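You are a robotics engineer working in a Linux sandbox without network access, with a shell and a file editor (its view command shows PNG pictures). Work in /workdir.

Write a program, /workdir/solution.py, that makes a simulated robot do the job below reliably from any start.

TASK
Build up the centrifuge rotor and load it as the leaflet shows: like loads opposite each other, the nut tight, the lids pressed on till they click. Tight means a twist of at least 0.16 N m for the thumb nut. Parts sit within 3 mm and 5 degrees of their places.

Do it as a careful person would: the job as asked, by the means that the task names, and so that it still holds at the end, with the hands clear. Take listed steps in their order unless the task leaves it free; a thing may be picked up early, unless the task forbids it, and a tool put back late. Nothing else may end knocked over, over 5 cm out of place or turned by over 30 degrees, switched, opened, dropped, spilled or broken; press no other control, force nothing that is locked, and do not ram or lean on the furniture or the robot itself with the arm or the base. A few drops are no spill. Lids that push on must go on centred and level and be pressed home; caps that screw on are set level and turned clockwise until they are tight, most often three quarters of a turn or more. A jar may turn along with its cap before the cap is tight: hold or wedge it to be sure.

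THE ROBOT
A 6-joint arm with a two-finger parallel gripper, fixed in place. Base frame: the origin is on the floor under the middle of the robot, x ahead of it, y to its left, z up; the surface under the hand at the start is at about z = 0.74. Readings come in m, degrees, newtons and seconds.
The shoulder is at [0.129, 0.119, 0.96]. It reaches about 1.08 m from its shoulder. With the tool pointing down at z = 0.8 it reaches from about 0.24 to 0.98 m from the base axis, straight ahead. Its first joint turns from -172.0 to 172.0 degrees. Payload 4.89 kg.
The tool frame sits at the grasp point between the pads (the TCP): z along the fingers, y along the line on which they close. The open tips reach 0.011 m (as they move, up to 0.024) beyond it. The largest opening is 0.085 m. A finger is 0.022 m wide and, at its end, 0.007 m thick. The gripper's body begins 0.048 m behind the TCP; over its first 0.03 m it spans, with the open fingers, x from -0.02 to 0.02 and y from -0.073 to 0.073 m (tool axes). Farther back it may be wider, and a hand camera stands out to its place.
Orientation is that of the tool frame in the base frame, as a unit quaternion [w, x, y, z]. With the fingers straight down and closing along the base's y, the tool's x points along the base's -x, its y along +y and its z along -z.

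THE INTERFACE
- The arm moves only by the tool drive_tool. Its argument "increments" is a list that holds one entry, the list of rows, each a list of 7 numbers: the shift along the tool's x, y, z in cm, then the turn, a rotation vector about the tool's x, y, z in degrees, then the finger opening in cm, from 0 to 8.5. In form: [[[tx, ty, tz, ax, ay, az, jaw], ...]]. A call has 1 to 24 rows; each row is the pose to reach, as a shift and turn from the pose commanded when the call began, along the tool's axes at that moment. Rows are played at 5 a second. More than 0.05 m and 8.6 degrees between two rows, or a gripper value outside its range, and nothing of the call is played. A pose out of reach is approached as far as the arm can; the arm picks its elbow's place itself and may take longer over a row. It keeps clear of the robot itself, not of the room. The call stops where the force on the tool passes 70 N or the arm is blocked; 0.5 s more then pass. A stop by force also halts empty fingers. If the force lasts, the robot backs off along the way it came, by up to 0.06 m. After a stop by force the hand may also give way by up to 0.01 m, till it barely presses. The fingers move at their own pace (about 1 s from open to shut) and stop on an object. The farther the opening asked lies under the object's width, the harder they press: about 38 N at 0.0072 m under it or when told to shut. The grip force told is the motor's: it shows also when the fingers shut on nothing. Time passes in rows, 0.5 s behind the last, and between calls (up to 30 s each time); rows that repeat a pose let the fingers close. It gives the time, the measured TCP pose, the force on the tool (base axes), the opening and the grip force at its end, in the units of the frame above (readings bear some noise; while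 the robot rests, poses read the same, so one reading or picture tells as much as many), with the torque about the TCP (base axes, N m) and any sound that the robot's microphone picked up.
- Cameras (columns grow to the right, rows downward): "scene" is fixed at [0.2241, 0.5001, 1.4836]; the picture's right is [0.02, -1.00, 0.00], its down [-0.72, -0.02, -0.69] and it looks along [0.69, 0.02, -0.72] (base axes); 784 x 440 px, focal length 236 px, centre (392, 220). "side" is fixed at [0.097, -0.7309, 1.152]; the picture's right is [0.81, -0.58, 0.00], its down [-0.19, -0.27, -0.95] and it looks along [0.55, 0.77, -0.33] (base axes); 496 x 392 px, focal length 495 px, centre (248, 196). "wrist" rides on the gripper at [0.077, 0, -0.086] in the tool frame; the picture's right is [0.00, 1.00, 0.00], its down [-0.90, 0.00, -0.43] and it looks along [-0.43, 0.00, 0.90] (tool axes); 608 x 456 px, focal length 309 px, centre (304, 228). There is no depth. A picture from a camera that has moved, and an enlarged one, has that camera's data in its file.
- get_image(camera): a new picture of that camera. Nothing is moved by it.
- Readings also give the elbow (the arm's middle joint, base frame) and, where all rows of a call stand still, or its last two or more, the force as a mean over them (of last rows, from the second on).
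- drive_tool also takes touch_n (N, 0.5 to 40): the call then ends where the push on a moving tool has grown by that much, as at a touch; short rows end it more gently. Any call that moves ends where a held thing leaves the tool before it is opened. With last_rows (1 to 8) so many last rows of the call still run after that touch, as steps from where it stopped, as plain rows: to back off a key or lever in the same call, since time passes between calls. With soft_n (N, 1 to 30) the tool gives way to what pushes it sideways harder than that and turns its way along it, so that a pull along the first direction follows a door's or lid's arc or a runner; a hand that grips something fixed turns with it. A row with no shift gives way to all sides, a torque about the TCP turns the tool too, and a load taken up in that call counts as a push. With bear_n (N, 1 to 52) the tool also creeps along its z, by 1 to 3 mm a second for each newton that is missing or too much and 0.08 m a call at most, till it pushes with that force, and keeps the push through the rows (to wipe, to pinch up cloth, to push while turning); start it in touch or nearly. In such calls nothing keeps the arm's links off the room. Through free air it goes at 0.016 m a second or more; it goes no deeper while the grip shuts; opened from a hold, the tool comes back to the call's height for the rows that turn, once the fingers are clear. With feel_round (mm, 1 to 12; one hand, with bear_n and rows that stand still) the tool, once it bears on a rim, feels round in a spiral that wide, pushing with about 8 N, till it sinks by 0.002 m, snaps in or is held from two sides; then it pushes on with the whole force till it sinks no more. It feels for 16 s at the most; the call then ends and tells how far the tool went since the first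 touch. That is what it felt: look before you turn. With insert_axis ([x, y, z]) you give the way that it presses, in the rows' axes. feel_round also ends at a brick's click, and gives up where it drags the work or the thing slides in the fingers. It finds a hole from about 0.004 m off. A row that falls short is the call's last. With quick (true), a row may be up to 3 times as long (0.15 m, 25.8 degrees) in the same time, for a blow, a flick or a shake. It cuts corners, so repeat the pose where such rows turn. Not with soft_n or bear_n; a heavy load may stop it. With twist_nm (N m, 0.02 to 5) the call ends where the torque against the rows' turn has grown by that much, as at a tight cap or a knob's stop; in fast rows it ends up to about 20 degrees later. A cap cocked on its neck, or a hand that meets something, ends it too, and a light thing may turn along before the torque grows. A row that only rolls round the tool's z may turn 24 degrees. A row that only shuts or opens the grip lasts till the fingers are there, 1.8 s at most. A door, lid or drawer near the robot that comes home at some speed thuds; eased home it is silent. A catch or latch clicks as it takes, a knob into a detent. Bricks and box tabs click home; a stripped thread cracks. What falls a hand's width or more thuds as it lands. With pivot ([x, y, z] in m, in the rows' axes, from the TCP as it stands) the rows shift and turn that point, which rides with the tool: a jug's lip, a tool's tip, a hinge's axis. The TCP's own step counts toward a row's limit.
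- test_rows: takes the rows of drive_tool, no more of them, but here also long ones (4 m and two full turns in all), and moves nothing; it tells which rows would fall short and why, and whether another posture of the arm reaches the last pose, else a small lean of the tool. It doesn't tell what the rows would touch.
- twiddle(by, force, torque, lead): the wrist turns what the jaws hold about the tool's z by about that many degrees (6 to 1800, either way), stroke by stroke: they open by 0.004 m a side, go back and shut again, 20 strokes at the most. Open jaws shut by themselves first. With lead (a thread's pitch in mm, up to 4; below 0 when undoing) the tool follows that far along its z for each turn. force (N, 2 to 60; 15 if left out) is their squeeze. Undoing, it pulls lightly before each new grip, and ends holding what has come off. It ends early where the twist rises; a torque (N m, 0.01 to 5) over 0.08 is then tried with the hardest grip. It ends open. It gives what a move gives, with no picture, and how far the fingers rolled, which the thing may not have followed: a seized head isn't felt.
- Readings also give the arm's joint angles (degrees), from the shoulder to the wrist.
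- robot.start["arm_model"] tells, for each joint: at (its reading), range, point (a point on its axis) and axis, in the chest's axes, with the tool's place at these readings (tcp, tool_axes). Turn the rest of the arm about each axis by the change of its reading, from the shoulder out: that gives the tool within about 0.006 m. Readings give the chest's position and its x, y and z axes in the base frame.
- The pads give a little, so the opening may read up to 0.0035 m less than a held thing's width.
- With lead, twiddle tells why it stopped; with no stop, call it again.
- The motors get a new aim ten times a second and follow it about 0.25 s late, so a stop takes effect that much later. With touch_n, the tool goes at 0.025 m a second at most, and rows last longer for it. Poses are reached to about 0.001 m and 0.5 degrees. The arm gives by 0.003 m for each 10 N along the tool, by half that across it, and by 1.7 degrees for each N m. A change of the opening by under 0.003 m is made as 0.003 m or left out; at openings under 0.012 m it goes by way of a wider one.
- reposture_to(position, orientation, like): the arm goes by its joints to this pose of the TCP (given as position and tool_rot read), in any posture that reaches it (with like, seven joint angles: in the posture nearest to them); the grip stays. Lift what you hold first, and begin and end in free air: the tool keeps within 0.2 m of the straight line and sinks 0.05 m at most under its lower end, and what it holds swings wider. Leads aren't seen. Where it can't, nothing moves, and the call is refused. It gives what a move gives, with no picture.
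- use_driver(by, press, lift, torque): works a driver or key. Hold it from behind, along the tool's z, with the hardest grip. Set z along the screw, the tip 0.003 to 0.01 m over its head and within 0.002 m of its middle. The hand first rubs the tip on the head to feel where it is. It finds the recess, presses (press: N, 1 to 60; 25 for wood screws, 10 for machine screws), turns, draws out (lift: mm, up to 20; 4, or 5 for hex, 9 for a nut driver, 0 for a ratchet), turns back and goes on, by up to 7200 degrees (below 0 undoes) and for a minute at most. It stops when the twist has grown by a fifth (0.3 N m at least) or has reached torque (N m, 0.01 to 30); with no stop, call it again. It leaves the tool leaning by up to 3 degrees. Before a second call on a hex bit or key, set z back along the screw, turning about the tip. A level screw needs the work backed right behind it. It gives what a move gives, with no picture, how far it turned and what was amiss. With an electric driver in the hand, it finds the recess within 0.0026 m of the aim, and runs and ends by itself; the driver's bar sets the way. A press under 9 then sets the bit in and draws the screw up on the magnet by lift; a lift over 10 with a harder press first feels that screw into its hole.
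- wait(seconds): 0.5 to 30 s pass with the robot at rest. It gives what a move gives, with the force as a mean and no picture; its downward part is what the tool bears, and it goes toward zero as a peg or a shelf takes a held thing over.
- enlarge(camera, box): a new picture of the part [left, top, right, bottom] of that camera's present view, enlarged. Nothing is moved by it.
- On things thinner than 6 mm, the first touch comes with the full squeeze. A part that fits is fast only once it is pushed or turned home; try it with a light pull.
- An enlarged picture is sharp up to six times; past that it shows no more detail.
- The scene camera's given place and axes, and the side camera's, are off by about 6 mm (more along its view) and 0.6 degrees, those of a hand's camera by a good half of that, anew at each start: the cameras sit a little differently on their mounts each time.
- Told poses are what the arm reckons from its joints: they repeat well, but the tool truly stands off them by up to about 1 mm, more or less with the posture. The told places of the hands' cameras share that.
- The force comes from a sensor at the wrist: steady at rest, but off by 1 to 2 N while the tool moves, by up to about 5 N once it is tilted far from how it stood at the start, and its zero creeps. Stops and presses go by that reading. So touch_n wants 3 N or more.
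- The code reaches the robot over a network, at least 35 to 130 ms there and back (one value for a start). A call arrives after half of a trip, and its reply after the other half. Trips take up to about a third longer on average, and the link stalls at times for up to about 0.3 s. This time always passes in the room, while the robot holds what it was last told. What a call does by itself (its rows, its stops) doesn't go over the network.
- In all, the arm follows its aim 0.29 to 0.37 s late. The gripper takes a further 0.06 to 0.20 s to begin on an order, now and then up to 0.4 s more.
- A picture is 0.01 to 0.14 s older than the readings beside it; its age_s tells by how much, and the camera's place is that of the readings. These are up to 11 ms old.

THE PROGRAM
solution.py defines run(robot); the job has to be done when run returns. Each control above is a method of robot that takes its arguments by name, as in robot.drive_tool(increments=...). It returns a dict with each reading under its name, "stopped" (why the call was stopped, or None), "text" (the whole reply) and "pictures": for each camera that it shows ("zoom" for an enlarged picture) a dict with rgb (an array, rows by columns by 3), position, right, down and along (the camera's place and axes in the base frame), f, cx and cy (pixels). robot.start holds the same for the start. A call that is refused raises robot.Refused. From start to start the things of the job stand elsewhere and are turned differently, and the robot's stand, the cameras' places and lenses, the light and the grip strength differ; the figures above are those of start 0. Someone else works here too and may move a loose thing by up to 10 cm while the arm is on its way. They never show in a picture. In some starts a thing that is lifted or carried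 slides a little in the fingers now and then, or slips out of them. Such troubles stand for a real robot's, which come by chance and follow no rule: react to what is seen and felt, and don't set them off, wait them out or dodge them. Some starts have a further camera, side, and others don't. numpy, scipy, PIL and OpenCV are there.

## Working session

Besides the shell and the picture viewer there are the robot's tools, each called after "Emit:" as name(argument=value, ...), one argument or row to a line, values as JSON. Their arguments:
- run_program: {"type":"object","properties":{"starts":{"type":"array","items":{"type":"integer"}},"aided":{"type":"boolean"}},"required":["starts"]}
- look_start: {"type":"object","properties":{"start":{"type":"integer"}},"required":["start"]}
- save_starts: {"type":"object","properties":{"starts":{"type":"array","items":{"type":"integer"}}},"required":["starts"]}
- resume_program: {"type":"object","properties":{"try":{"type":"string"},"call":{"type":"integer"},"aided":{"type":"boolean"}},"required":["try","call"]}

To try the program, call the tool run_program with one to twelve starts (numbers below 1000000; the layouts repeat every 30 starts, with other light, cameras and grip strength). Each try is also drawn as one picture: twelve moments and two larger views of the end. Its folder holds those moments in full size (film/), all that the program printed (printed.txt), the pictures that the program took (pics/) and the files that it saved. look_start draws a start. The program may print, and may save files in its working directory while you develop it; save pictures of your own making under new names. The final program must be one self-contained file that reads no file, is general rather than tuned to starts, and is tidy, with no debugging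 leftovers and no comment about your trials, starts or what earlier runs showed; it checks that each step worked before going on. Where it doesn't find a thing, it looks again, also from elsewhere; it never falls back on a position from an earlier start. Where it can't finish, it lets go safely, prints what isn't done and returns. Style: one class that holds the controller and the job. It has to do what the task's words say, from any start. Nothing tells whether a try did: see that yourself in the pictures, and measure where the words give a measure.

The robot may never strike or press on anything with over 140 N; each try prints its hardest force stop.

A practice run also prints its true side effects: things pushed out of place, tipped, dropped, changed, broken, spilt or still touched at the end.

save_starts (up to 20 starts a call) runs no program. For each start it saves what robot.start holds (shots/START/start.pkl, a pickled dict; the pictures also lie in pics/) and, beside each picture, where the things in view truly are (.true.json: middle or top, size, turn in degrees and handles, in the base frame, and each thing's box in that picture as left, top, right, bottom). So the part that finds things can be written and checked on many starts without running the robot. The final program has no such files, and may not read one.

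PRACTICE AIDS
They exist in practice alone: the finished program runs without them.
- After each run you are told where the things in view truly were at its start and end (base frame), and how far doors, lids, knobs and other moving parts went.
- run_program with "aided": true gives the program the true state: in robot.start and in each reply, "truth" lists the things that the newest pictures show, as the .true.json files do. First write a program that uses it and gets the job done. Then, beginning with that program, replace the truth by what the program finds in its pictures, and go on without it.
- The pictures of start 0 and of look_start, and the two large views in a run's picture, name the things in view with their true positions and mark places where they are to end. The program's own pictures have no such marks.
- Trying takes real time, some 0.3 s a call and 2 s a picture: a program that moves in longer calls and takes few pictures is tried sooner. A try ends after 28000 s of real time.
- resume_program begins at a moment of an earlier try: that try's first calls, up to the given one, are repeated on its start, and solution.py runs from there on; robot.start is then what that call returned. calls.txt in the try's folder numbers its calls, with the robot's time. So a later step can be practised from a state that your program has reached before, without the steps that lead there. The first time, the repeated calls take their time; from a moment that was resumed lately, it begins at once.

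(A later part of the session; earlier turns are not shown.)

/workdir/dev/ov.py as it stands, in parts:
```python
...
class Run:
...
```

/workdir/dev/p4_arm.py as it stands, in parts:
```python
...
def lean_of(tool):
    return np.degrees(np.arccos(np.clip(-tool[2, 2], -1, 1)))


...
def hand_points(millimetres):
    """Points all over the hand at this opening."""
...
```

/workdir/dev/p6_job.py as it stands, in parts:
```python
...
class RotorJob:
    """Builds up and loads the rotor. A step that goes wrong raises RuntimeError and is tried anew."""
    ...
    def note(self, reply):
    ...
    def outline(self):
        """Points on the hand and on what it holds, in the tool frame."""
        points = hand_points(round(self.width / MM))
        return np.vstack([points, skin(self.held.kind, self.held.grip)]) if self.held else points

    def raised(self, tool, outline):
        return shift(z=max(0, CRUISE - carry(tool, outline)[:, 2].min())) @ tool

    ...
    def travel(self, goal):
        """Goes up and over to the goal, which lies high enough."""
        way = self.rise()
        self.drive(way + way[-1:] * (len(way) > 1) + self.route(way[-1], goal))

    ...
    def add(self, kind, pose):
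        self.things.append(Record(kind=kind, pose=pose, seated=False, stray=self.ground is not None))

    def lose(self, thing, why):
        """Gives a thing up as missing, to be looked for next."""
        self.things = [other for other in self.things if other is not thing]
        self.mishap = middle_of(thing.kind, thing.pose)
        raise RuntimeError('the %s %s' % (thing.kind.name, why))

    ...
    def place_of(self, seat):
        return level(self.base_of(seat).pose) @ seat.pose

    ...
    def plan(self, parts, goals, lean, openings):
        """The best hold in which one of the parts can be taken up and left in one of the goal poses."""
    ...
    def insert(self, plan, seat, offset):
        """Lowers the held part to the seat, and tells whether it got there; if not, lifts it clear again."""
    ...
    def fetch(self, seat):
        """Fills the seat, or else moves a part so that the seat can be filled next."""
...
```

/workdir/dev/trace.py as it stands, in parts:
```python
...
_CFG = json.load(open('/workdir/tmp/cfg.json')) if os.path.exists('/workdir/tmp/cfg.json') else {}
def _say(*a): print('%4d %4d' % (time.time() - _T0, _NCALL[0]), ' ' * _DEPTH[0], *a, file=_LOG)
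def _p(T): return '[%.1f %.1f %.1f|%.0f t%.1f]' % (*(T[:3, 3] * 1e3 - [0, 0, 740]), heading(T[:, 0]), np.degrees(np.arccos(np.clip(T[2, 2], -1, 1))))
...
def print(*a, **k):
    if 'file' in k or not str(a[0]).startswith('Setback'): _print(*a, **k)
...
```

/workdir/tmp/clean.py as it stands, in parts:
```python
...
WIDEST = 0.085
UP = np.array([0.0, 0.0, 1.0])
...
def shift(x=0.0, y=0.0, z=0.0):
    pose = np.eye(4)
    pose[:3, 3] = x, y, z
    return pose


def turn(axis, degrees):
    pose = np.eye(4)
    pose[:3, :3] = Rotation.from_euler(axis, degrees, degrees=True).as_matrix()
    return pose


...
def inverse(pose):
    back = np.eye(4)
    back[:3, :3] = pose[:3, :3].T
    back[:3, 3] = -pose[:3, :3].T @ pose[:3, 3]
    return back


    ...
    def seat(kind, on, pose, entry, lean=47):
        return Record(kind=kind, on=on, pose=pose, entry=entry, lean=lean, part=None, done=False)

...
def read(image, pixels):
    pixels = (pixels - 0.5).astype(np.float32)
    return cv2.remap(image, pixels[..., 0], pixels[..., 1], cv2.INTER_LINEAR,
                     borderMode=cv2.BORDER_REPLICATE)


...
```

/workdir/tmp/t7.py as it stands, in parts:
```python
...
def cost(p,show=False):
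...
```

View /workdir/tmp/m_025_start38_265.png

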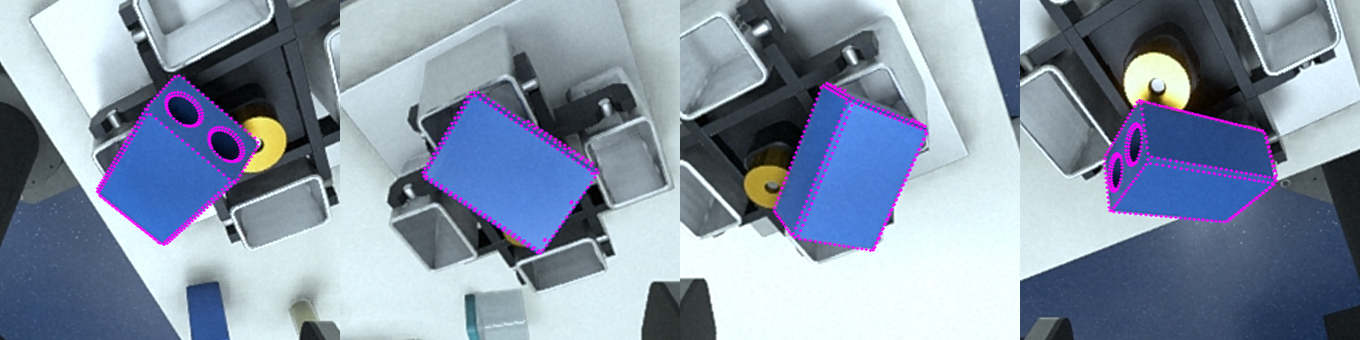

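```bash
cd /workdir; cat > tmp/pl.py <<'E'
"""re-plans from snapshots, to compare with the log"""
import sys,re; sys.path.insert(0,'dev')
from ov import *
print(len(hand_points(51)))
name=sys.argv[1]; r=Run(name); L=open(r.dir+'/log.txt').read().split('advance ========')[1:]
tags=sorted([f.split('/')[-1][:-4] for f in glob.glob(r.dir+'/snap/a*.pkl')],key=lambda t:int(t[1:]))
if len(sys.argv)>2: tags=sys.argv[2:]
class Done(BaseException): pass
for tag in tags:
    job=r.job(tag); seat=next(s for s in job.seats if not s.done)
    if job.ground is None or job.mishap is not None or seat.part or job.held: continue
    t0=time.process_time()
    def take(p): 
        old=re.findall(r' %s +plan -> (cost.*?\))'%(int(tag[1:])+1),open(r.dir+'/log.txt').read())
        new='cost %.1f (hold %.1f w%d take %.1f o%d lean %d leave %.1f o%d lean %d)' % (p.cost, p.hold.cost, p.hold.width, p.take.cost, p.take.opening * 1e3, lean_of(p.take.tool), p.leave.cost, p.leave.opening * 1e3, lean_of(p.leave.tool))
        print(tag,seat.kind.name,'%.1fs'%(time.process_time()-t0),new,'' if old and old[0]==new else 'WAS %s'%old[:1]); raise Done
    job.take=take; job.drag=lambda p:print(tag,'drag')
    try: job.fetch(seat)
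    except Done: pass
E
python tmp/pl.py 025_start30; python tmp/pl.py 025_start29 a170 a281
```

```text
2168
a69 rotor 0.6s cost 0.0 (hold 0.0 w32 take 0.0 o43 lean 0 leave 0.0 o40 lean 0) 
a91 nut 0.5s cost 0.2 (hold 0.0 w30 take 0.2 o48 lean 0 leave 0.0 o38 lean 0) 
a122 bucket 1.0s cost 1.6 (hold 1.0 w40 take 0.1 o58 lean 0 leave 0.5 o48 lean 0) 
a145 bucket 0.2s cost 1.5 (hold 1.0 w40 take 0.0 o58 lean 0 leave 0.5 o48 lean 0) 
a168 bucket 0.2s cost 1.5 (hold 1.0 w40 take 0.1 o58 lean 0 leave 0.4 o48 lean 0) 
a190 bucket 0.2s cost 1.5 (hold 1.0 w40 take 0.1 o58 lean 0 leave 0.4 o48 lean 0) 
a212 blue adapter 0.7s cost 0.7 (hold 0.0 w33 take 0.0 o51 lean 0 leave 0.6 o41 lean 0) 
a234 blue adapter 0.1s cost 0.7 (hold 0.0 w33 take 0.0 o51 lean 0 leave 0.7 o41 lean 0) 
a256 yellow adapter 0.7s cost 0.6 (hold 0.0 w33 take 0.0 o51 lean 0 leave 0.6 o41 lean 0) 
a278 yellow adapter 0.1s cost 0.7 (hold 0.0 w33 take 0.1 o51 lean 0 leave 0.6 o41 lean 0) 
a300 tube 1.7s cost 0.0 (hold 0.0 w19 take 0.0 o37 lean 0 leave 0.0 o27 lean 0) 
a322 tube 0.3s cost 0.1 (hold 0.0 w19 take 0.0 o37 lean 0 leave 0.1 o27 lean 0) 
a344 tube 0.4s cost 0.0 (hold 0.0 w19 take 0.0 o37 lean 0 leave 0.0 o27 lean 0) 
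a366 tube 0.3s cost 0.1 (hold 0.0 w19 take 0.0 o37 lean 0 leave 0.1 o27 lean 0) 
a388 bottle 1.1s cost 0.0 (hold 0.0 w27 take 0.0 o45 lean 0 leave 0.0 o35 lean 0) 
a410 bottle 0.3s cost 0.0 (hold 0.0 w27 take 0.0 o45 lean 0 leave 0.0 o35 lean 0) 
a432 lid 3.8s cost 8.7 (hold 2.0 w60 take 2.7 o78 lean 32 leave 4.0 o74 lean 59) 
a450 lid 0.1s cost 0.3 (hold 0.0 w42 take 0.2 o60 lean 0 leave 0.1 o50 lean 0) 
a474 lid 0.9s cost 7.8 (hold 1.5 w60 take 3.2 o78 lean 47 leave 3.1 o74 lean 45) 
a492 lid 0.1s cost 0.2 (hold 0.0 w42 take 0.1 o60 lean 0 leave 0.1 o50 lean 0) 
a516 lid 6.5s cost 10.4 (hold 2.0 w60 take 4.4 o78 lean 32 leave 4.0 o74 lean 59) 
a534 lid 0.1s cost 0.2 (hold 0.0 w42 take 0.2 o60 lean 0 leave 0.0 o50 lean 0) 
a558 lid 0.9s cost 7.7 (hold 1.5 w60 take 3.2 o78 lean 47 leave 3.0 o74 lean 45) 
a576 lid 0.1s cost 0.2 (hold 0.0 w42 take 0.1 o60 lean 0 leave 0.0 o50 lean 0) 
2168
a170 bucket 4.1s cost 2.0 (hold 2.0 w58 take 0.0 o76 lean 0 leave 0.0 o72 lean 0) WAS ['cost 13.3 (hold 2.0 w58 take 8.3 o76 lean 45 leave 3.0 o72 lean 45)']
a281 bucket 1.4s cost 8.0 (hold 2.0 w58 take 2.0 o76 lean 30 leave 4.0 o72 lean 59) 
```

```bash
cd /workdir; cat > tmp/chaos2.py <<'E'
def hook(job):
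    rnd = random.Random(int(abs(job.tool[0, 3]) * 1e6) + _CFG.get('seed', 0) + int(job.first['f'] * 100))
    insert = RotorJob.insert; had = set()
    def chaos(self, plan, seat, offset):
        if id(seat) not in had:
            had.add(id(seat))
            if rnd.random() < _CFG['p'].get(seat.kind.name, 0.2):
                part = self.held
                high = self.raised(shift(*(seat.entry + 0.02) * UP) @ self.place_of(seat) @ plan.spin @ inverse(part.grip), self.outline())
                k = rnd.choice([0.003, 0.008, 0.025])
                goal = shift(rnd.uniform(-k, k), rnd.uniform(-k, k), 0.005) @ high @ turn('z', rnd.uniform(-12, 12)) @ turn('y', rnd.uniform(-5, 5))
                self.travel(goal)
                self.note(self.robot.drive_tool(increments=[[[0, 0, 0, 0, 0, 0, min(8.5, self.width * 100 + 1.5)]] * 3])); self.jaw = min(WIDEST, self.width)
                self.held = None
                _say('!! CHAOS', part.kind.name, _p(part.pose))
                self.lose(part, 'was dropped')
        return insert(self, plan, seat, offset)
    RotorJob.insert = chaos
E
echo '{"limit":5400,"hook":"/workdir/tmp/chaos2.py","p":{"rotor":0.45,"nut":0.45,"lid":0.25,"bottle":0.3}}' > tmp/cfg.json
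```

```text
(no output)
```

Emit:
run_program(
  starts=[41,42,43,44,45,46,47],
)

```text
start 41: the program ran to its end; ended at 1173 s after 595 calls; force stops 0; side effects: none; picture: runs/026_start41/film.png
truly, at the start (base frame, m): rotor stand middle [0.544, 0.129, 0.787], turned 174.0 degrees; centrifuge rotor middle [0.65, 0.533, 0.758], turned 101.0 degrees; rotor bucket middle [0.452, 0.384, 0.773], turned -122.0 degrees; tube adapter middle [0.357, -0.228, 0.776], turned 171.0 degrees; culture tube middle [0.53, -0.057, 0.795], turned -103.0 degrees; culture tube middle [0.519, -0.106, 0.795], turned -103.0 degrees; rotor bucket middle [0.375, 0.26, 0.773], turned -152.0 degrees; tube adapter middle [0.426, -0.134, 0.776], turned -41.0 degrees; culture tube middle [0.581, -0.069, 0.795], turned -103.0 degrees; culture tube middle [0.57, -0.118, 0.795], turned -103.0 degrees; rotor bucket middle [0.621, 0.353, 0.773], turned 84.0 degrees; tube adapter middle [0.378, -0.039, 0.776], turned -85.0 degrees; specimen bottle middle [0.676, -0.357, 0.79], turned -38.0 degrees; rotor bucket middle [0.453, 0.551, 0.773], turned -90.0 degrees; tube adapter middle [0.389, 0.117, 0.776], turned 140.0 degrees; specimen bottle middle [0.8, -0.157, 0.79], turned -68.0 degrees
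truly, at the end (base frame, m): rotor stand middle [0.544, 0.129, 0.787], turned 174.0 degrees; centrifuge rotor middle [0.544, 0.129, 0.804], turned 83.0 degrees; rotor bucket middle [0.609, 0.119, 0.822], turned -97.0 degrees; tube adapter middle [0.357, -0.228, 0.776], turned 171.0 degrees; culture tube middle [0.53, -0.057, 0.795], turned -103.0 degrees; culture tube middle [0.519, -0.106, 0.795], turned -103.0 degrees; rotor bucket middle [0.55, 0.489, 0.773], turned 42.0 degrees; tube adapter middle [0.426, -0.134, 0.776], turned -41.0 degrees; culture tube middle [0.581, -0.069, 0.795], turned -103.0 degrees; culture tube middle [0.57, -0.118, 0.795], turned -103.0 degrees; rotor bucket middle [0.621, 0.353, 0.773], turned 84.0 degrees; tube adapter middle [0.378, -0.039, 0.776], turned -85.0 degrees; specimen bottle middle [0.676, -0.357, 0.79], turned -38.0 degrees; rotor bucket middle [0.479, 0.137, 0.785], turned -97.0 degrees; tube adapter middle [0.389, 0.117, 0.776], turned 140.0 degrees; specimen bottle middle [0.8, -0.157, 0.79], turned -68.0 degrees
Not fitted: 3 x bucket, 2 x blue adapter, 2 x yellow adapter, 4 x tube, 2 x bottle, 4 x lid.

start 42: the program ran to its end; ended at 1260 s after 647 calls; force stops 0; side effects: none; picture: runs/026_start42/film.png
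truly, at the start (base frame, m): rotor stand middle [0.587, 0.331, 0.787], turned -94.0 degrees; centrifuge rotor middle [0.646, 0.619, 0.758], turned -97.0 degrees; rotor bucket middle [0.388, 0.553, 0.773], turned -169.0 degrees; tube adapter middle [0.516, -0.099, 0.776], turned 91.0 degrees; culture tube middle [0.689, 0.182, 0.795], turned -107.0 degrees; culture tube middle [0.674, 0.134, 0.795], turned -107.0 degrees; rotor bucket middle [0.486, 0.587, 0.773], turned 9.0 degrees; tube adapter middle [0.571, 0.166, 0.776], turned 47.0 degrees; culture tube middle [0.738, 0.168, 0.795], turned -107.0 degrees; culture tube middle [0.724, 0.12, 0.795], turned -107.0 degrees; rotor bucket middle [0.424, 0.249, 0.773], turned 52.0 degrees; tube adapter middle [0.43, 0.336, 0.776], turned 54.0 degrees; specimen bottle middle [0.485, 0.047, 0.79], turned -106.0 degrees; rotor bucket middle [0.43, 0.674, 0.773], turned -37.0 degrees; tube adapter middle [0.577, 0.076, 0.776], turned 86.0 degrees; specimen bottle middle [0.486, -0.005, 0.79], turned -32.0 degrees
truly, at the end (base frame, m): rotor stand middle [0.587, 0.331, 0.787], turned -94.0 degrees; centrifuge rotor middle [0.587, 0.331, 0.804], turned -94.0 degrees; rotor bucket middle [0.582, 0.266, 0.785], turned 176.0 degrees; tube adapter middle [0.652, 0.326, 0.792], turned -94.0 degrees; culture tube middle [0.52, 0.35, 0.812], turned -60.0 degrees; culture tube middle [0.651, 0.339, 0.812], turned -19.0 degrees; rotor bucket middle [0.653, 0.326, 0.785], turned 86.0 degrees; tube adapter middle [0.52, 0.337, 0.792], turned 86.0 degrees; culture tube middle [0.518, 0.325, 0.812], turned -111.0 degrees; culture tube middle [0.65, 0.313, 0.812], turned -86.0 degrees; rotor bucket middle [0.521, 0.337, 0.785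], turned 86.0 degrees; tube adapter middle [0.582, 0.265, 0.792], turned -4.0 degrees; specimen bottle middle [0.582, 0.263, 0.812], turned -23.0 degrees; rotor bucket middle [0.592, 0.397, 0.785], turned -4.0 degrees; tube adapter middle [0.592, 0.398, 0.792], turned 176.0 degrees; specimen bottle middle [0.591, 0.398, 0.812], turned 10.0 degrees
The rotor is built up and loaded.

start 43: the program ran to its end; ended at 1771 s after 775 calls; force stops 0; side effects: none; picture: runs/026_start43/film.png
truly, at the start (base frame, m): rotor stand middle [0.536, 0.2, 0.787], turned 100.0 degrees; centrifuge rotor middle [0.62, 0.577, 0.758], turned -171.0 degrees; rotor bucket middle [0.282, 0.135, 0.773], turned 103.0 degrees; tube adapter middle [0.334, 0.026, 0.776], turned 28.0 degrees; culture tube middle [0.427, -0.002, 0.795], turned -60.0 degrees; culture tube middle [0.452, -0.046, 0.795], turned -60.0 degrees; rotor bucket middle [0.521, 0.41, 0.773], turned -58.0 degrees; tube adapter middle [0.288, -0.3, 0.776], turned 116.0 degrees; culture tube middle [0.472, 0.024, 0.795], turned -60.0 degrees; culture tube middle [0.497, -0.02, 0.795], turned -60.0 degrees; rotor bucket middle [0.319, 0.319, 0.773], turned 133.0 degrees; tube adapter middle [0.747, -0.061, 0.776], turned 24.0 degrees; specimen bottle middle [0.594, -0.027, 0.79], turned 142.0 degrees; rotor bucket middle [0.353, 0.532, 0.773], turned 161.0 degrees; tube adapter middle [0.384, 0.181, 0.776], turned 2.0 degrees; specimen bottle middle [0.603, -0.294, 0.79], turned -78.0 degrees
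truly, at the end (base frame, m): rotor stand middle [0.536, 0.2, 0.787], turned 100.0 degrees; centrifuge rotor middle [0.536, 0.2, 0.804], turned -166.0 degrees; rotor bucket middle [0.282, 0.135, 0.773], turned 103.0 degrees; tube adapter middle [0.334, 0.026, 0.776], turned 28.0 degrees; culture tube middle [0.427, -0.002, 0.795], turned -60.0 degrees; culture tube middle [0.452, -0.046, 0.795], turned -60.0 degrees; rotor bucket middle [0.549, 0.365, 0.774], turned -59.0 degrees; tube adapter middle [0.288, -0.3, 0.776], turned 116.0 degrees; culture tube middle [0.472, 0.024, 0.795], turned -60.0 degrees; culture tube middle [0.497, -0.02, 0.795], turned -60.0 degrees; rotor bucket middle [0.621, 0.56, 0.774], turned -137.0 degrees; tube adapter middle [0.747, -0.061, 0.776], turned 24.0 degrees; specimen bottle middle [0.594, -0.027, 0.79], turned 142.0 degrees; rotor bucket middle [0.522, 0.264, 0.822], turned -166.0 degrees; tube adapter middle [0.46, 0.49, 0.777], turned 47.0 degrees; specimen bottle middle [0.603, -0.294, 0.79], turned -78.0 degrees
Not fitted: 4 x bucket, 2 x blue adapter, 2 x yellow adapter, 4 x tube, 2 x bottle, 4 x lid.

start 44: the program ran to its end; ended at 1765 s after 745 calls; force stops 0; side effects: none; picture: runs/026_start44/film.png
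truly, at the start (base frame, m): rotor stand middle [0.681, 0.089, 0.787], turned -75.0 degrees; centrifuge rotor middle [0.798, 0.49, 0.758], turned -157.0 degrees; rotor bucket middle [0.595, 0.535, 0.773], turned 126.0 degrees; tube adapter middle [0.493, -0.064, 0.776], turned -110.0 degrees; culture tube middle [0.732, -0.114, 0.795], turned -97.0 degrees; culture tube middle [0.726, -0.163, 0.795], turned -97.0 degrees; rotor bucket middle [0.763, 0.263, 0.773], turned -49.0 degrees; tube adapter middle [0.511, 0.092, 0.776], turned -58.0 degrees; culture tube middle [0.783, -0.12, 0.795], turned -97.0 degrees; culture tube middle [0.777, -0.17, 0.795], turned -97.0 degrees; rotor bucket middle [0.567, 0.332, 0.773], turned 145.0 degrees; tube adapter middle [0.605, -0.081, 0.776], turned 34.0 degrees; specimen bottle middle [0.682, -0.295, 0.79], turned 159.0 degrees; rotor bucket middle [0.507, 0.192, 0.773], turned -32.0 degrees; tube adapter middle [0.615, -0.163, 0.776], turned 161.0 degrees; specimen bottle middle [0.651, -0.243, 0.79], turned 76.0 degrees
truly, at the end (base frame, m): rotor stand middle [0.681, 0.089, 0.787], turned -75.0 degrees; centrifuge rotor middle [0.681, 0.089, 0.804], turned -164.0 degrees; rotor bucket middle [0.698, 0.025, 0.785], turned -164.0 degrees; tube adapter middle [0.743, 0.106, 0.792], turned -74.0 degrees; culture tube middle [0.618, 0.06, 0.812], turned -149.0 degrees; culture tube middle [0.612, 0.083, 0.812], turned -54.0 degrees; rotor bucket middle [0.744, 0.106, 0.785], turned -74.0 degrees; tube adapter middle [0.616, 0.072, 0.792], turned 105.0 degrees; culture tube middle [0.74, 0.118, 0.812], turned -73.0 degrees; culture tube middle [0.804, 0.057, 0.748], turned 2.0 degrees; rotor bucket middle [0.663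, 0.152, 0.785], turned -164.0 degrees; tube adapter middle [0.662, 0.152, 0.792], turned 16.0 degrees; specimen bottle middle [0.682, -0.295, 0.79], turned 159.0 degrees; rotor bucket middle [0.617, 0.072, 0.785], turned -74.0 degrees; tube adapter middle [0.698, 0.025, 0.792], turned -164.0 degrees; specimen bottle middle [0.651, -0.243, 0.79], turned 76.0 degrees
Not fitted: 1 x tube, 2 x bottle, 4 x lid.

start 45: the program ran to its end; ended at 1987 s after 863 calls; force stops 0; side effects: none; picture: runs/026_start45/film.png
truly, at the start (base frame, m): rotor stand middle [0.56, 0.308, 0.787], turned 92.0 degrees; centrifuge rotor middle [0.701, 0.606, 0.758], turned -157.0 degrees; rotor bucket middle [0.464, 0.466, 0.773], turned 118.0 degrees; tube adapter middle [0.438, 0.13, 0.776], turned 156.0 degrees; culture tube middle [0.715, 0.137, 0.795], turned -102.0 degrees; culture tube middle [0.705, 0.088, 0.795], turned -102.0 degrees; rotor bucket middle [0.512, 0.604, 0.773], turned -157.0 degrees; tube adapter middle [0.675, -0.077, 0.776], turned -82.0 degrees; culture tube middle [0.766, 0.127, 0.795], turned -102.0 degrees; culture tube middle [0.756, 0.078, 0.795], turned -102.0 degrees; rotor bucket middle [0.732, 0.432, 0.773], turned -152.0 degrees; tube adapter middle [0.532, 0.045, 0.776], turned -3.0 degrees; specimen bottle middle [0.598, 0.097, 0.79], turned 169.0 degrees; rotor bucket middle [0.444, 0.708, 0.773], turned -107.0 degrees; tube adapter middle [0.853, -0.174, 0.776], turned 154.0 degrees; specimen bottle middle [0.744, 0.218, 0.79], turned -166.0 degrees
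truly, at the end (base frame, m): rotor stand middle [0.56, 0.308, 0.787], turned 92.0 degrees; centrifuge rotor middle [0.56, 0.308, 0.804], turned -177.0 degrees; rotor bucket middle [0.556, 0.374, 0.785], turned 3.0 degrees; tube adapter middle [0.494, 0.305, 0.792], turned 92.0 degrees; culture tube middle [0.715, 0.137, 0.795], turned -102.0 degrees; culture tube middle [0.705, 0.088, 0.795], turned -102.0 degrees; rotor bucket middle [0.626, 0.311, 0.785], turned 93.0 degrees; tube adapter middle [0.625, 0.312, 0.792], turned 93.0 degrees; culture tube middle [0.766, 0.127, 0.795], turned -102.0 degrees; culture tube middle [0.756, 0.078, 0.795], turned -102.0 degrees; rotor bucket middle [0.494, 0.304, 0.785], turned -87.0 degrees; tube adapter middle [0.58, 0.43, 0.762], turned 91.0 degrees; specimen bottle middle [0.598, 0.097, 0.79], turned 169.0 degrees; rotor bucket middle [0.563, 0.243, 0.785], turned -177.0 degrees; tube adapter middle [0.563, 0.243, 0.792], turned 3.0 degrees; specimen bottle middle [0.744, 0.218, 0.79], turned -166.0 degrees
Not fitted: 1 x yellow adapter, 4 x tube, 2 x bottle, 4 x lid.

start 46: the program ran to its end; ended at 1563 s after 773 calls; force stops 0; side effects: none; picture: runs/026_start46/film.png
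truly, at the start (base frame, m): rotor stand middle [0.703, 0.246, 0.787], turned -79.0 degrees; centrifuge rotor middle [0.783, 0.646, 0.758], turned 23.0 degrees; rotor bucket middle [0.545, 0.13, 0.773], turned -101.0 degrees; tube adapter middle [0.456, 0.039, 0.776], turned 2.0 degrees; culture tube middle [0.664, 0.06, 0.795], turned -90.0 degrees; culture tube middle [0.664, 0.01, 0.795], turned -90.0 degrees; rotor bucket middle [0.515, 0.71, 0.773], turned 170.0 degrees; tube adapter middle [0.48, -0.019, 0.776], turned -6.0 degrees; culture tube middle [0.716, 0.06, 0.795], turned -90.0 degrees; culture tube middle [0.716, 0.01, 0.795], turned -90.0 degrees; rotor bucket middle [0.725, 0.425, 0.773], turned -111.0 degrees; tube adapter middle [0.564, 0.039, 0.776], turned 70.0 degrees; specimen bottle middle [0.829, 0.086, 0.79], turned 74.0 degrees; rotor bucket middle [0.544, 0.541, 0.773], turned 18.0 degrees; tube adapter middle [0.544, 0.224, 0.776], turned 29.0 degrees; specimen bottle middle [0.605, -0.041, 0.79], turned -138.0 degrees
truly, at the end (base frame, m): rotor stand middle [0.703, 0.246, 0.787], turned -79.0 degrees; centrifuge rotor middle [0.703, 0.246, 0.804], turned 11.0 degrees; rotor bucket middle [0.768, 0.26, 0.785], turned -79.0 degrees; tube adapter middle [0.639, 0.232, 0.792], turned 101.0 degrees; culture tube middle [0.769, 0.247, 0.812], turned -179.0 degrees; culture tube middle [0.64, 0.219, 0.812], turned 37.0 degrees; rotor bucket middle [0.716, 0.181, 0.785], turned -169.0 degrees; tube adapter middle [0.768, 0.26, 0.792], turned -79.0 degrees; culture tube middle [0.764, 0.272, 0.812], turned -68.0 degrees; culture tube middle [0.635, 0.244, 0.812], turned 70.0 degrees; rotor bucket middle [0.689, 0.311, 0.785], turned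 -169.0 degrees; tube adapter middle [0.689, 0.31, 0.792], turned 11.0 degrees; specimen bottle middle [0.716, 0.18, 0.812], turned 99.0 degrees; rotor bucket middle [0.639, 0.232, 0.785], turned -79.0 degrees; tube adapter middle [0.716, 0.18, 0.792], turned 12.0 degrees; specimen bottle middle [0.69, 0.309, 0.812], turned -98.0 degrees
The rotor is built up and loaded.

start 47: the program ran to its end; ended at 2058 s after 1136 calls; force stops 0; side effects: cf adapter1 on the floor; picture: runs/026_start47/film.png
truly, at the start (base frame, m): rotor stand middle [0.439, 0.275, 0.787], turned -15.0 degrees; centrifuge rotor middle [0.736, 0.595, 0.758], turned -23.0 degrees; rotor bucket middle [0.643, 0.356, 0.773], turned 88.0 degrees; tube adapter middle [0.342, 0.059, 0.776], turned -153.0 degrees; culture tube middle [0.564, 0.06, 0.795], turned -90.0 degrees; culture tube middle [0.564, 0.01, 0.795], turned -90.0 degrees; rotor bucket middle [0.441, 0.603, 0.773], turned 49.0 degrees; tube adapter middle [0.442, -0.006, 0.776], turned -177.0 degrees; culture tube middle [0.616, 0.06, 0.795], turned -90.0 degrees; culture tube middle [0.616, 0.01, 0.795], turned -90.0 degrees; rotor bucket middle [0.432, 0.434, 0.773], turned -168.0 degrees; tube adapter middle [0.344, -0.181, 0.776], turned -43.0 degrees; specimen bottle middle [0.663, -0.116, 0.79], turned 25.0 degrees; rotor bucket middle [0.551, 0.493, 0.773], turned 166.0 degrees; tube adapter middle [0.745, -0.07, 0.776], turned -93.0 degrees; specimen bottle middle [0.621, 0.188, 0.79], turned -140.0 degrees
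truly, at the end (base frame, m): rotor stand middle [0.439, 0.276, 0.787], turned -15.0 degrees; centrifuge rotor middle [0.44, 0.276, 0.804], turned -105.0 degrees; rotor bucket middle [0.456, 0.34, 0.785], turned -14.0 degrees; tube adapter middle [0.377, 0.293, 0.792], turned -105.0 degrees; culture tube middle [0.564, 0.06, 0.795], turned -90.0 degrees; culture tube middle [0.564, 0.01, 0.795], turned -90.0 degrees; rotor bucket middle [0.503, 0.259, 0.785], turned 75.0 degrees; tube adapter middle [-0.89, 0.624, 0.025], turned 10.0 degrees; culture tube middle [0.616, 0.06, 0.795], turned -90.0 degrees; culture tube middle [0.616, 0.01, 0.795], turned -90.0 degrees; rotor bucket middle [0.376, 0.293, 0.785], turned -105.0 degrees; tube adapter middle [0.344, -0.181, 0.776], turned -43.0 degrees; specimen bottle middle [0.663, -0.116, 0.79], turned 25.0 degrees; rotor bucket middle [0.423, 0.212, 0.785], turned 165.0 degrees; tube adapter middle [0.745, -0.07, 0.776], turned -93.0 degrees; specimen bottle middle [0.621, 0.188, 0.79], turned -140.0 degrees
Not fitted: 1 x blue adapter, 2 x yellow adapter, 4 x tube, 2 x bottle, 4 x lid.
```

```bash
cd /workdir; for r in 41 42 43 44 45 46 47; do echo "== $r"; grep '!!\|add ->\|missing \[.[a-z]\|False\|STOP\|END' runs/026_start$r/log.txt | cut -c6-112 | sed 's/  */ /g; s/clock.*//' | awk '{if($0!=p)print; p=$0}' | head -24; done
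```

```text
== 41
 102 !! CHAOS nut [553.2 122.6 150.3|78 t4.1]
 102 !! load the nut was dropped 
 116 add -> nut[690.9 61.7 9.8|-74 t44.9] q0.67 r0.12
 180 !! CHAOS bucket [606.9 125.8 150.3|85 t0.6]
 180 !! load the bucket was dropped 
 194 revise -> missing ['bucket']
 259 add -> bucket[722.2 -41.7 0.0|95 t0.0] q0.29 r0.09
 265 !! take the bucket is not where it was 
 279 revise -> missing ['bucket']
 336 add -> bucket[722.1 -44.4 66.3|94 t180.0] q0.29 r0.07
 534 !! travel the bucket slipped out of the fingers 
 548 add -> bucket[470.4 433.0 28.6|-39 t80.3] q0.62 r0.27
 562 !! set_down the bucket slipped out of the fingers 
 577 add -> bucket[551.1 489.7 0.0|41 t0.0] q0.55 r0.31
 595 END 
== 42
 199 !! travel the bucket slipped out of the fingers 
 213 add -> bucket[533.4 562.9 -0.0|151 t0.0] q0.43 r0.20
 647 END 
== 43
 81 !! CHAOS rotor [535.6 200.1 150.6|104 t5.0]
 81 !! load the rotor was dropped 
 95 add -> rotor[534.0 204.7 98.2|-16 t168.1] q0.52 r0.95
 117 !! drag the rotor could not be gripped where it lay 
 131 add -> rotor[533.6 204.7 98.1|-14 t167.6] q0.53 r0.98
 136 !! drag the rotor could not be gripped where it lay 
 150 add -> rotor[533.6 204.6 98.0|-13 t168.0] q0.51 r0.99
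 154 !! drag the rotor could not be gripped where it lay 
 168 add -> rotor[533.6 204.7 98.0|-12 t167.8] q0.54 r1.04
 173 !! drag the rotor could not be gripped where it lay 
 187 add -> rotor[533.3 204.6 97.9|-9 t167.5] q0.53 r0.98
 192 !! drag the rotor could not be gripped where it lay 
 206 add -> rotor[536.1 199.4 45.7|8 t0.1]
 217 !! CHAOS nut [531.0 202.0 150.3|87 t3.3]
 217 !! load the nut was dropped 
 231 add -> nut[503.6 320.4 0.0|1 t0.0] q0.78 r0.16
 273 !! CHAOS bucket [513.1 257.3 149.7|17 t1.6]
 273 !! load the bucket was dropped 
 287 revise -> missing ['bucket']
 353 revise -> missing ['bucket']
 367 revise -> missing ['bucket']
 424 revise -> missing ['bucket']
 438 add -> bucket[530.1 -20.6 63.7|124 t90.5] q0.32 r0.03
 458 insert -> False left 80.9
== 44
 75 !! take the rotor is not where it was 
 89 add -> rotor[866.7 491.6 -0.0|24 t0.0] q0.61 r1.44
 197 !! CHAOS bucket [694.8 22.8 149.9|19 t0.6]
 197 !! load the bucket was dropped 
 211 add -> bucket[854.9 -12.8 4.7|77 t4.1] q0.31 r0.07
 216 !! take the bucket is not where it was 
 230 revise -> missing ['bucket']
 296 revise -> missing ['bucket']
 310 add -> bucket[679.7 14.8 58.4|-162 t45.5] q0.59 r0.31
 363 !! take the blue adapter slipped out of the fingers 
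 377 add -> blue adapter[496.9 109.9 25.5|93 t90.0] q0.69 r0.41
 538 !! CHAOS tube [735.9 121.5 149.7|78 t2.8]
 538 !! load the tube was dropped 
 552 add -> tube[804.4 3.1 8.0|-178 t89.0] q0.46 r0.10
 579 !! drag the tube could not be gripped where it lay 
 593 add -> tube[804.1 15.3 8.0|-179 t89.0] q0.44 r0.11
 597 !! drag the tube could not be gripped where it lay 
 611 add -> tube[804.2 14.8 8.0|-179 t89.0] q0.44 r0.12
 615 !! drag the tube could not be gripped where it lay 
 630 add -> tube[804.2 14.4 8.0|-178 t89.0] q0.46 r0.12
 634 !! drag the tube could not be gripped where it lay 
 648 add -> tube[803.9 12.5 8.0|-178 t89.0] q0.47 r0.12
 652 !! drag the tube could not be gripped where it lay 
 666 add -> tube[804.5 11.9 8.0|-178 t89.0] q0.49 r0.14
== 45
 154 !! travel the bucket slipped out of the fingers 
 168 add -> bucket[477.8 582.4 20.0|86 t90.0] q0.65 r0.30
 264 !! CHAOS blue adapter [486.1 325.8 149.9|96 t3.6]
 264 !! load the blue adapter was dropped 
 278 add -> blue adapter[506.7 403.0 26.9|-147 t97.1] q0.76 r0.39
 470 !! travel the blue adapter slipped out of the fingers 
 485 add -> blue adapter[493.0 508.7 -0.0|138 t0.0] q0.73 r0.49
 520 !! travel the blue adapter slipped out of the fingers 
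 534 add -> lid[524.4 -135.7 23.6|141 t92.6] q0.50 r0.27
 534 add -> blue adapter[633.6 -81.7 23.2|-79 t66.1] q0.63 r0.39
 572 insert -> False left 76.2
 596 !! CHAOS yellow adapter [574.4 216.4 149.9|13 t4.4]
 596 !! load the yellow adapter was dropped 
 610 add -> yellow adapter[536.3 193.3 16.5|45 t90.0] q0.65 r0.37
 697 !! CHAOS yellow adapter [553.7 371.5 149.6|-1 t5.2]
 697 !! load the yellow adapter was dropped 
 711 add -> yellow adapter[614.9 421.9 22.9|-94 t90.1] q0.71 r0.38
 715 !! drag the yellow adapter could not be gripped where it lay 
 729 add -> yellow adapter[615.3 424.0 22.6|-93 t90.6] q0.69 r0.42
 734 !! drag the yellow adapter could not be gripped where it lay 
 748 add -> yellow adapter[615.6 425.6 22.3|-91 t90.2] q0.69 r0.43
 752 !! drag the yellow adapter could not be gripped where it lay 
 766 add -> yellow adapter[615.9 427.5 22.3|-90 t90.4] q0.68 r0.38
 770 !! drag the yellow adapter could not be gripped where it lay 
== 46
 266 !! CHAOS yellow adapter [712.0 174.1 149.1|21 t4.7]
 266 !! load the yellow adapter was dropped 
 280 add -> yellow adapter[712.0 179.0 74.9|-171 t18.6] q0.67 r0.39
 335 !! CHAOS tube [648.4 211.0 149.3|109 t4.6]
 335 !! load the tube was dropped 
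 349 add -> tube[512.2 71.3 8.0|-174 t89.0] q0.47 r0.09
 418 !! CHAOS tube [628.2 240.7 149.1|22 t2.2]
 418 !! load the tube was dropped 
 432 add -> tube[574.9 226.2 9.0|-153 t90.3] q0.37 r0.07
 651 !! CHAOS lid [773.5 251.2 151.3|-68 t4.6]
 651 !! load the lid was dropped 
 665 add -> lid[768.1 257.9 78.7|101 t16.6] q0.53 r0.38
 773 END 
== 47
 81 !! CHAOS rotor [447.0 276.5 150.2|75 t0.3]
 81 !! load the rotor was dropped 
 95 revise -> missing ['rotor']
 161 revise -> missing ['rotor']
 175 add -> rotor[497.7 257.2 10.2|65 t0.1] q0.61 r0.82
 327 !! CHAOS blue adapter [357.3 309.6 150.3|82 t0.3]
 327 !! load the blue adapter was dropped 
 341 revise -> missing ['blue adapter']
 398 revise -> missing ['blue adapter']
 412 revise -> missing ['blue adapter']
 478 revise -> missing ['blue adapter']
 495 add -> blue adapter[318.1 103.5 44.9|28 t83.1] q0.36 r0.08
 495 !! drag the blue adapter could not be gripped where it lay 
 509 add -> blue adapter[341.9 59.2 73.0|27 t180.0] q0.57 r0.27
 509 revise -> missing ['blue adapter']
 567 revise -> missing ['blue adapter']
 572 !! take the blue adapter lies otherwise than thought 
 609 revise -> missing ['blue adapter']
 674 revise -> missing ['blue adapter']
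 690 revise -> missing ['blue adapter']
 748 revise -> missing ['blue adapter']
 762 revise -> missing ['blue adapter']
 828 revise -> missing ['blue adapter']
 842 revise -> missing ['blue adapter']
```

```bash
cd /workdir; cat tmp/cfg.json; ls; ls runs | tail -30; wc -l dev/p*.py
```

```text
{"limit":5400,"hook":"/workdir/tmp/chaos2.py","p":{"rotor":0.45,"nut":0.45,"lid":0.25,"bottle":0.3}}
dev
old
pics
runs
shots
solution.py
start0
tmp
018_start17
018_start18
018_start19
018_start20
019_start21
019_start22
019_start23
019_start24
019_start25
019_start26
019_start28
020_start22
021_start24
022_start28
023_start25
024_start23
025_start29
025_start30
025_start32
025_start33
025_start36
025_start37
025_start38
026_start41
026_start42
026_start43
026_start44
026_start45
026_start46
026_start47
  162 dev/p1_geom.py
  142 dev/p2_kinds.py
   84 dev/p3_view.py
  124 dev/p4_arm.py
  315 dev/p5_find.py
  787 dev/p6_job.py
   14 dev/pm.py
 1628 total
```

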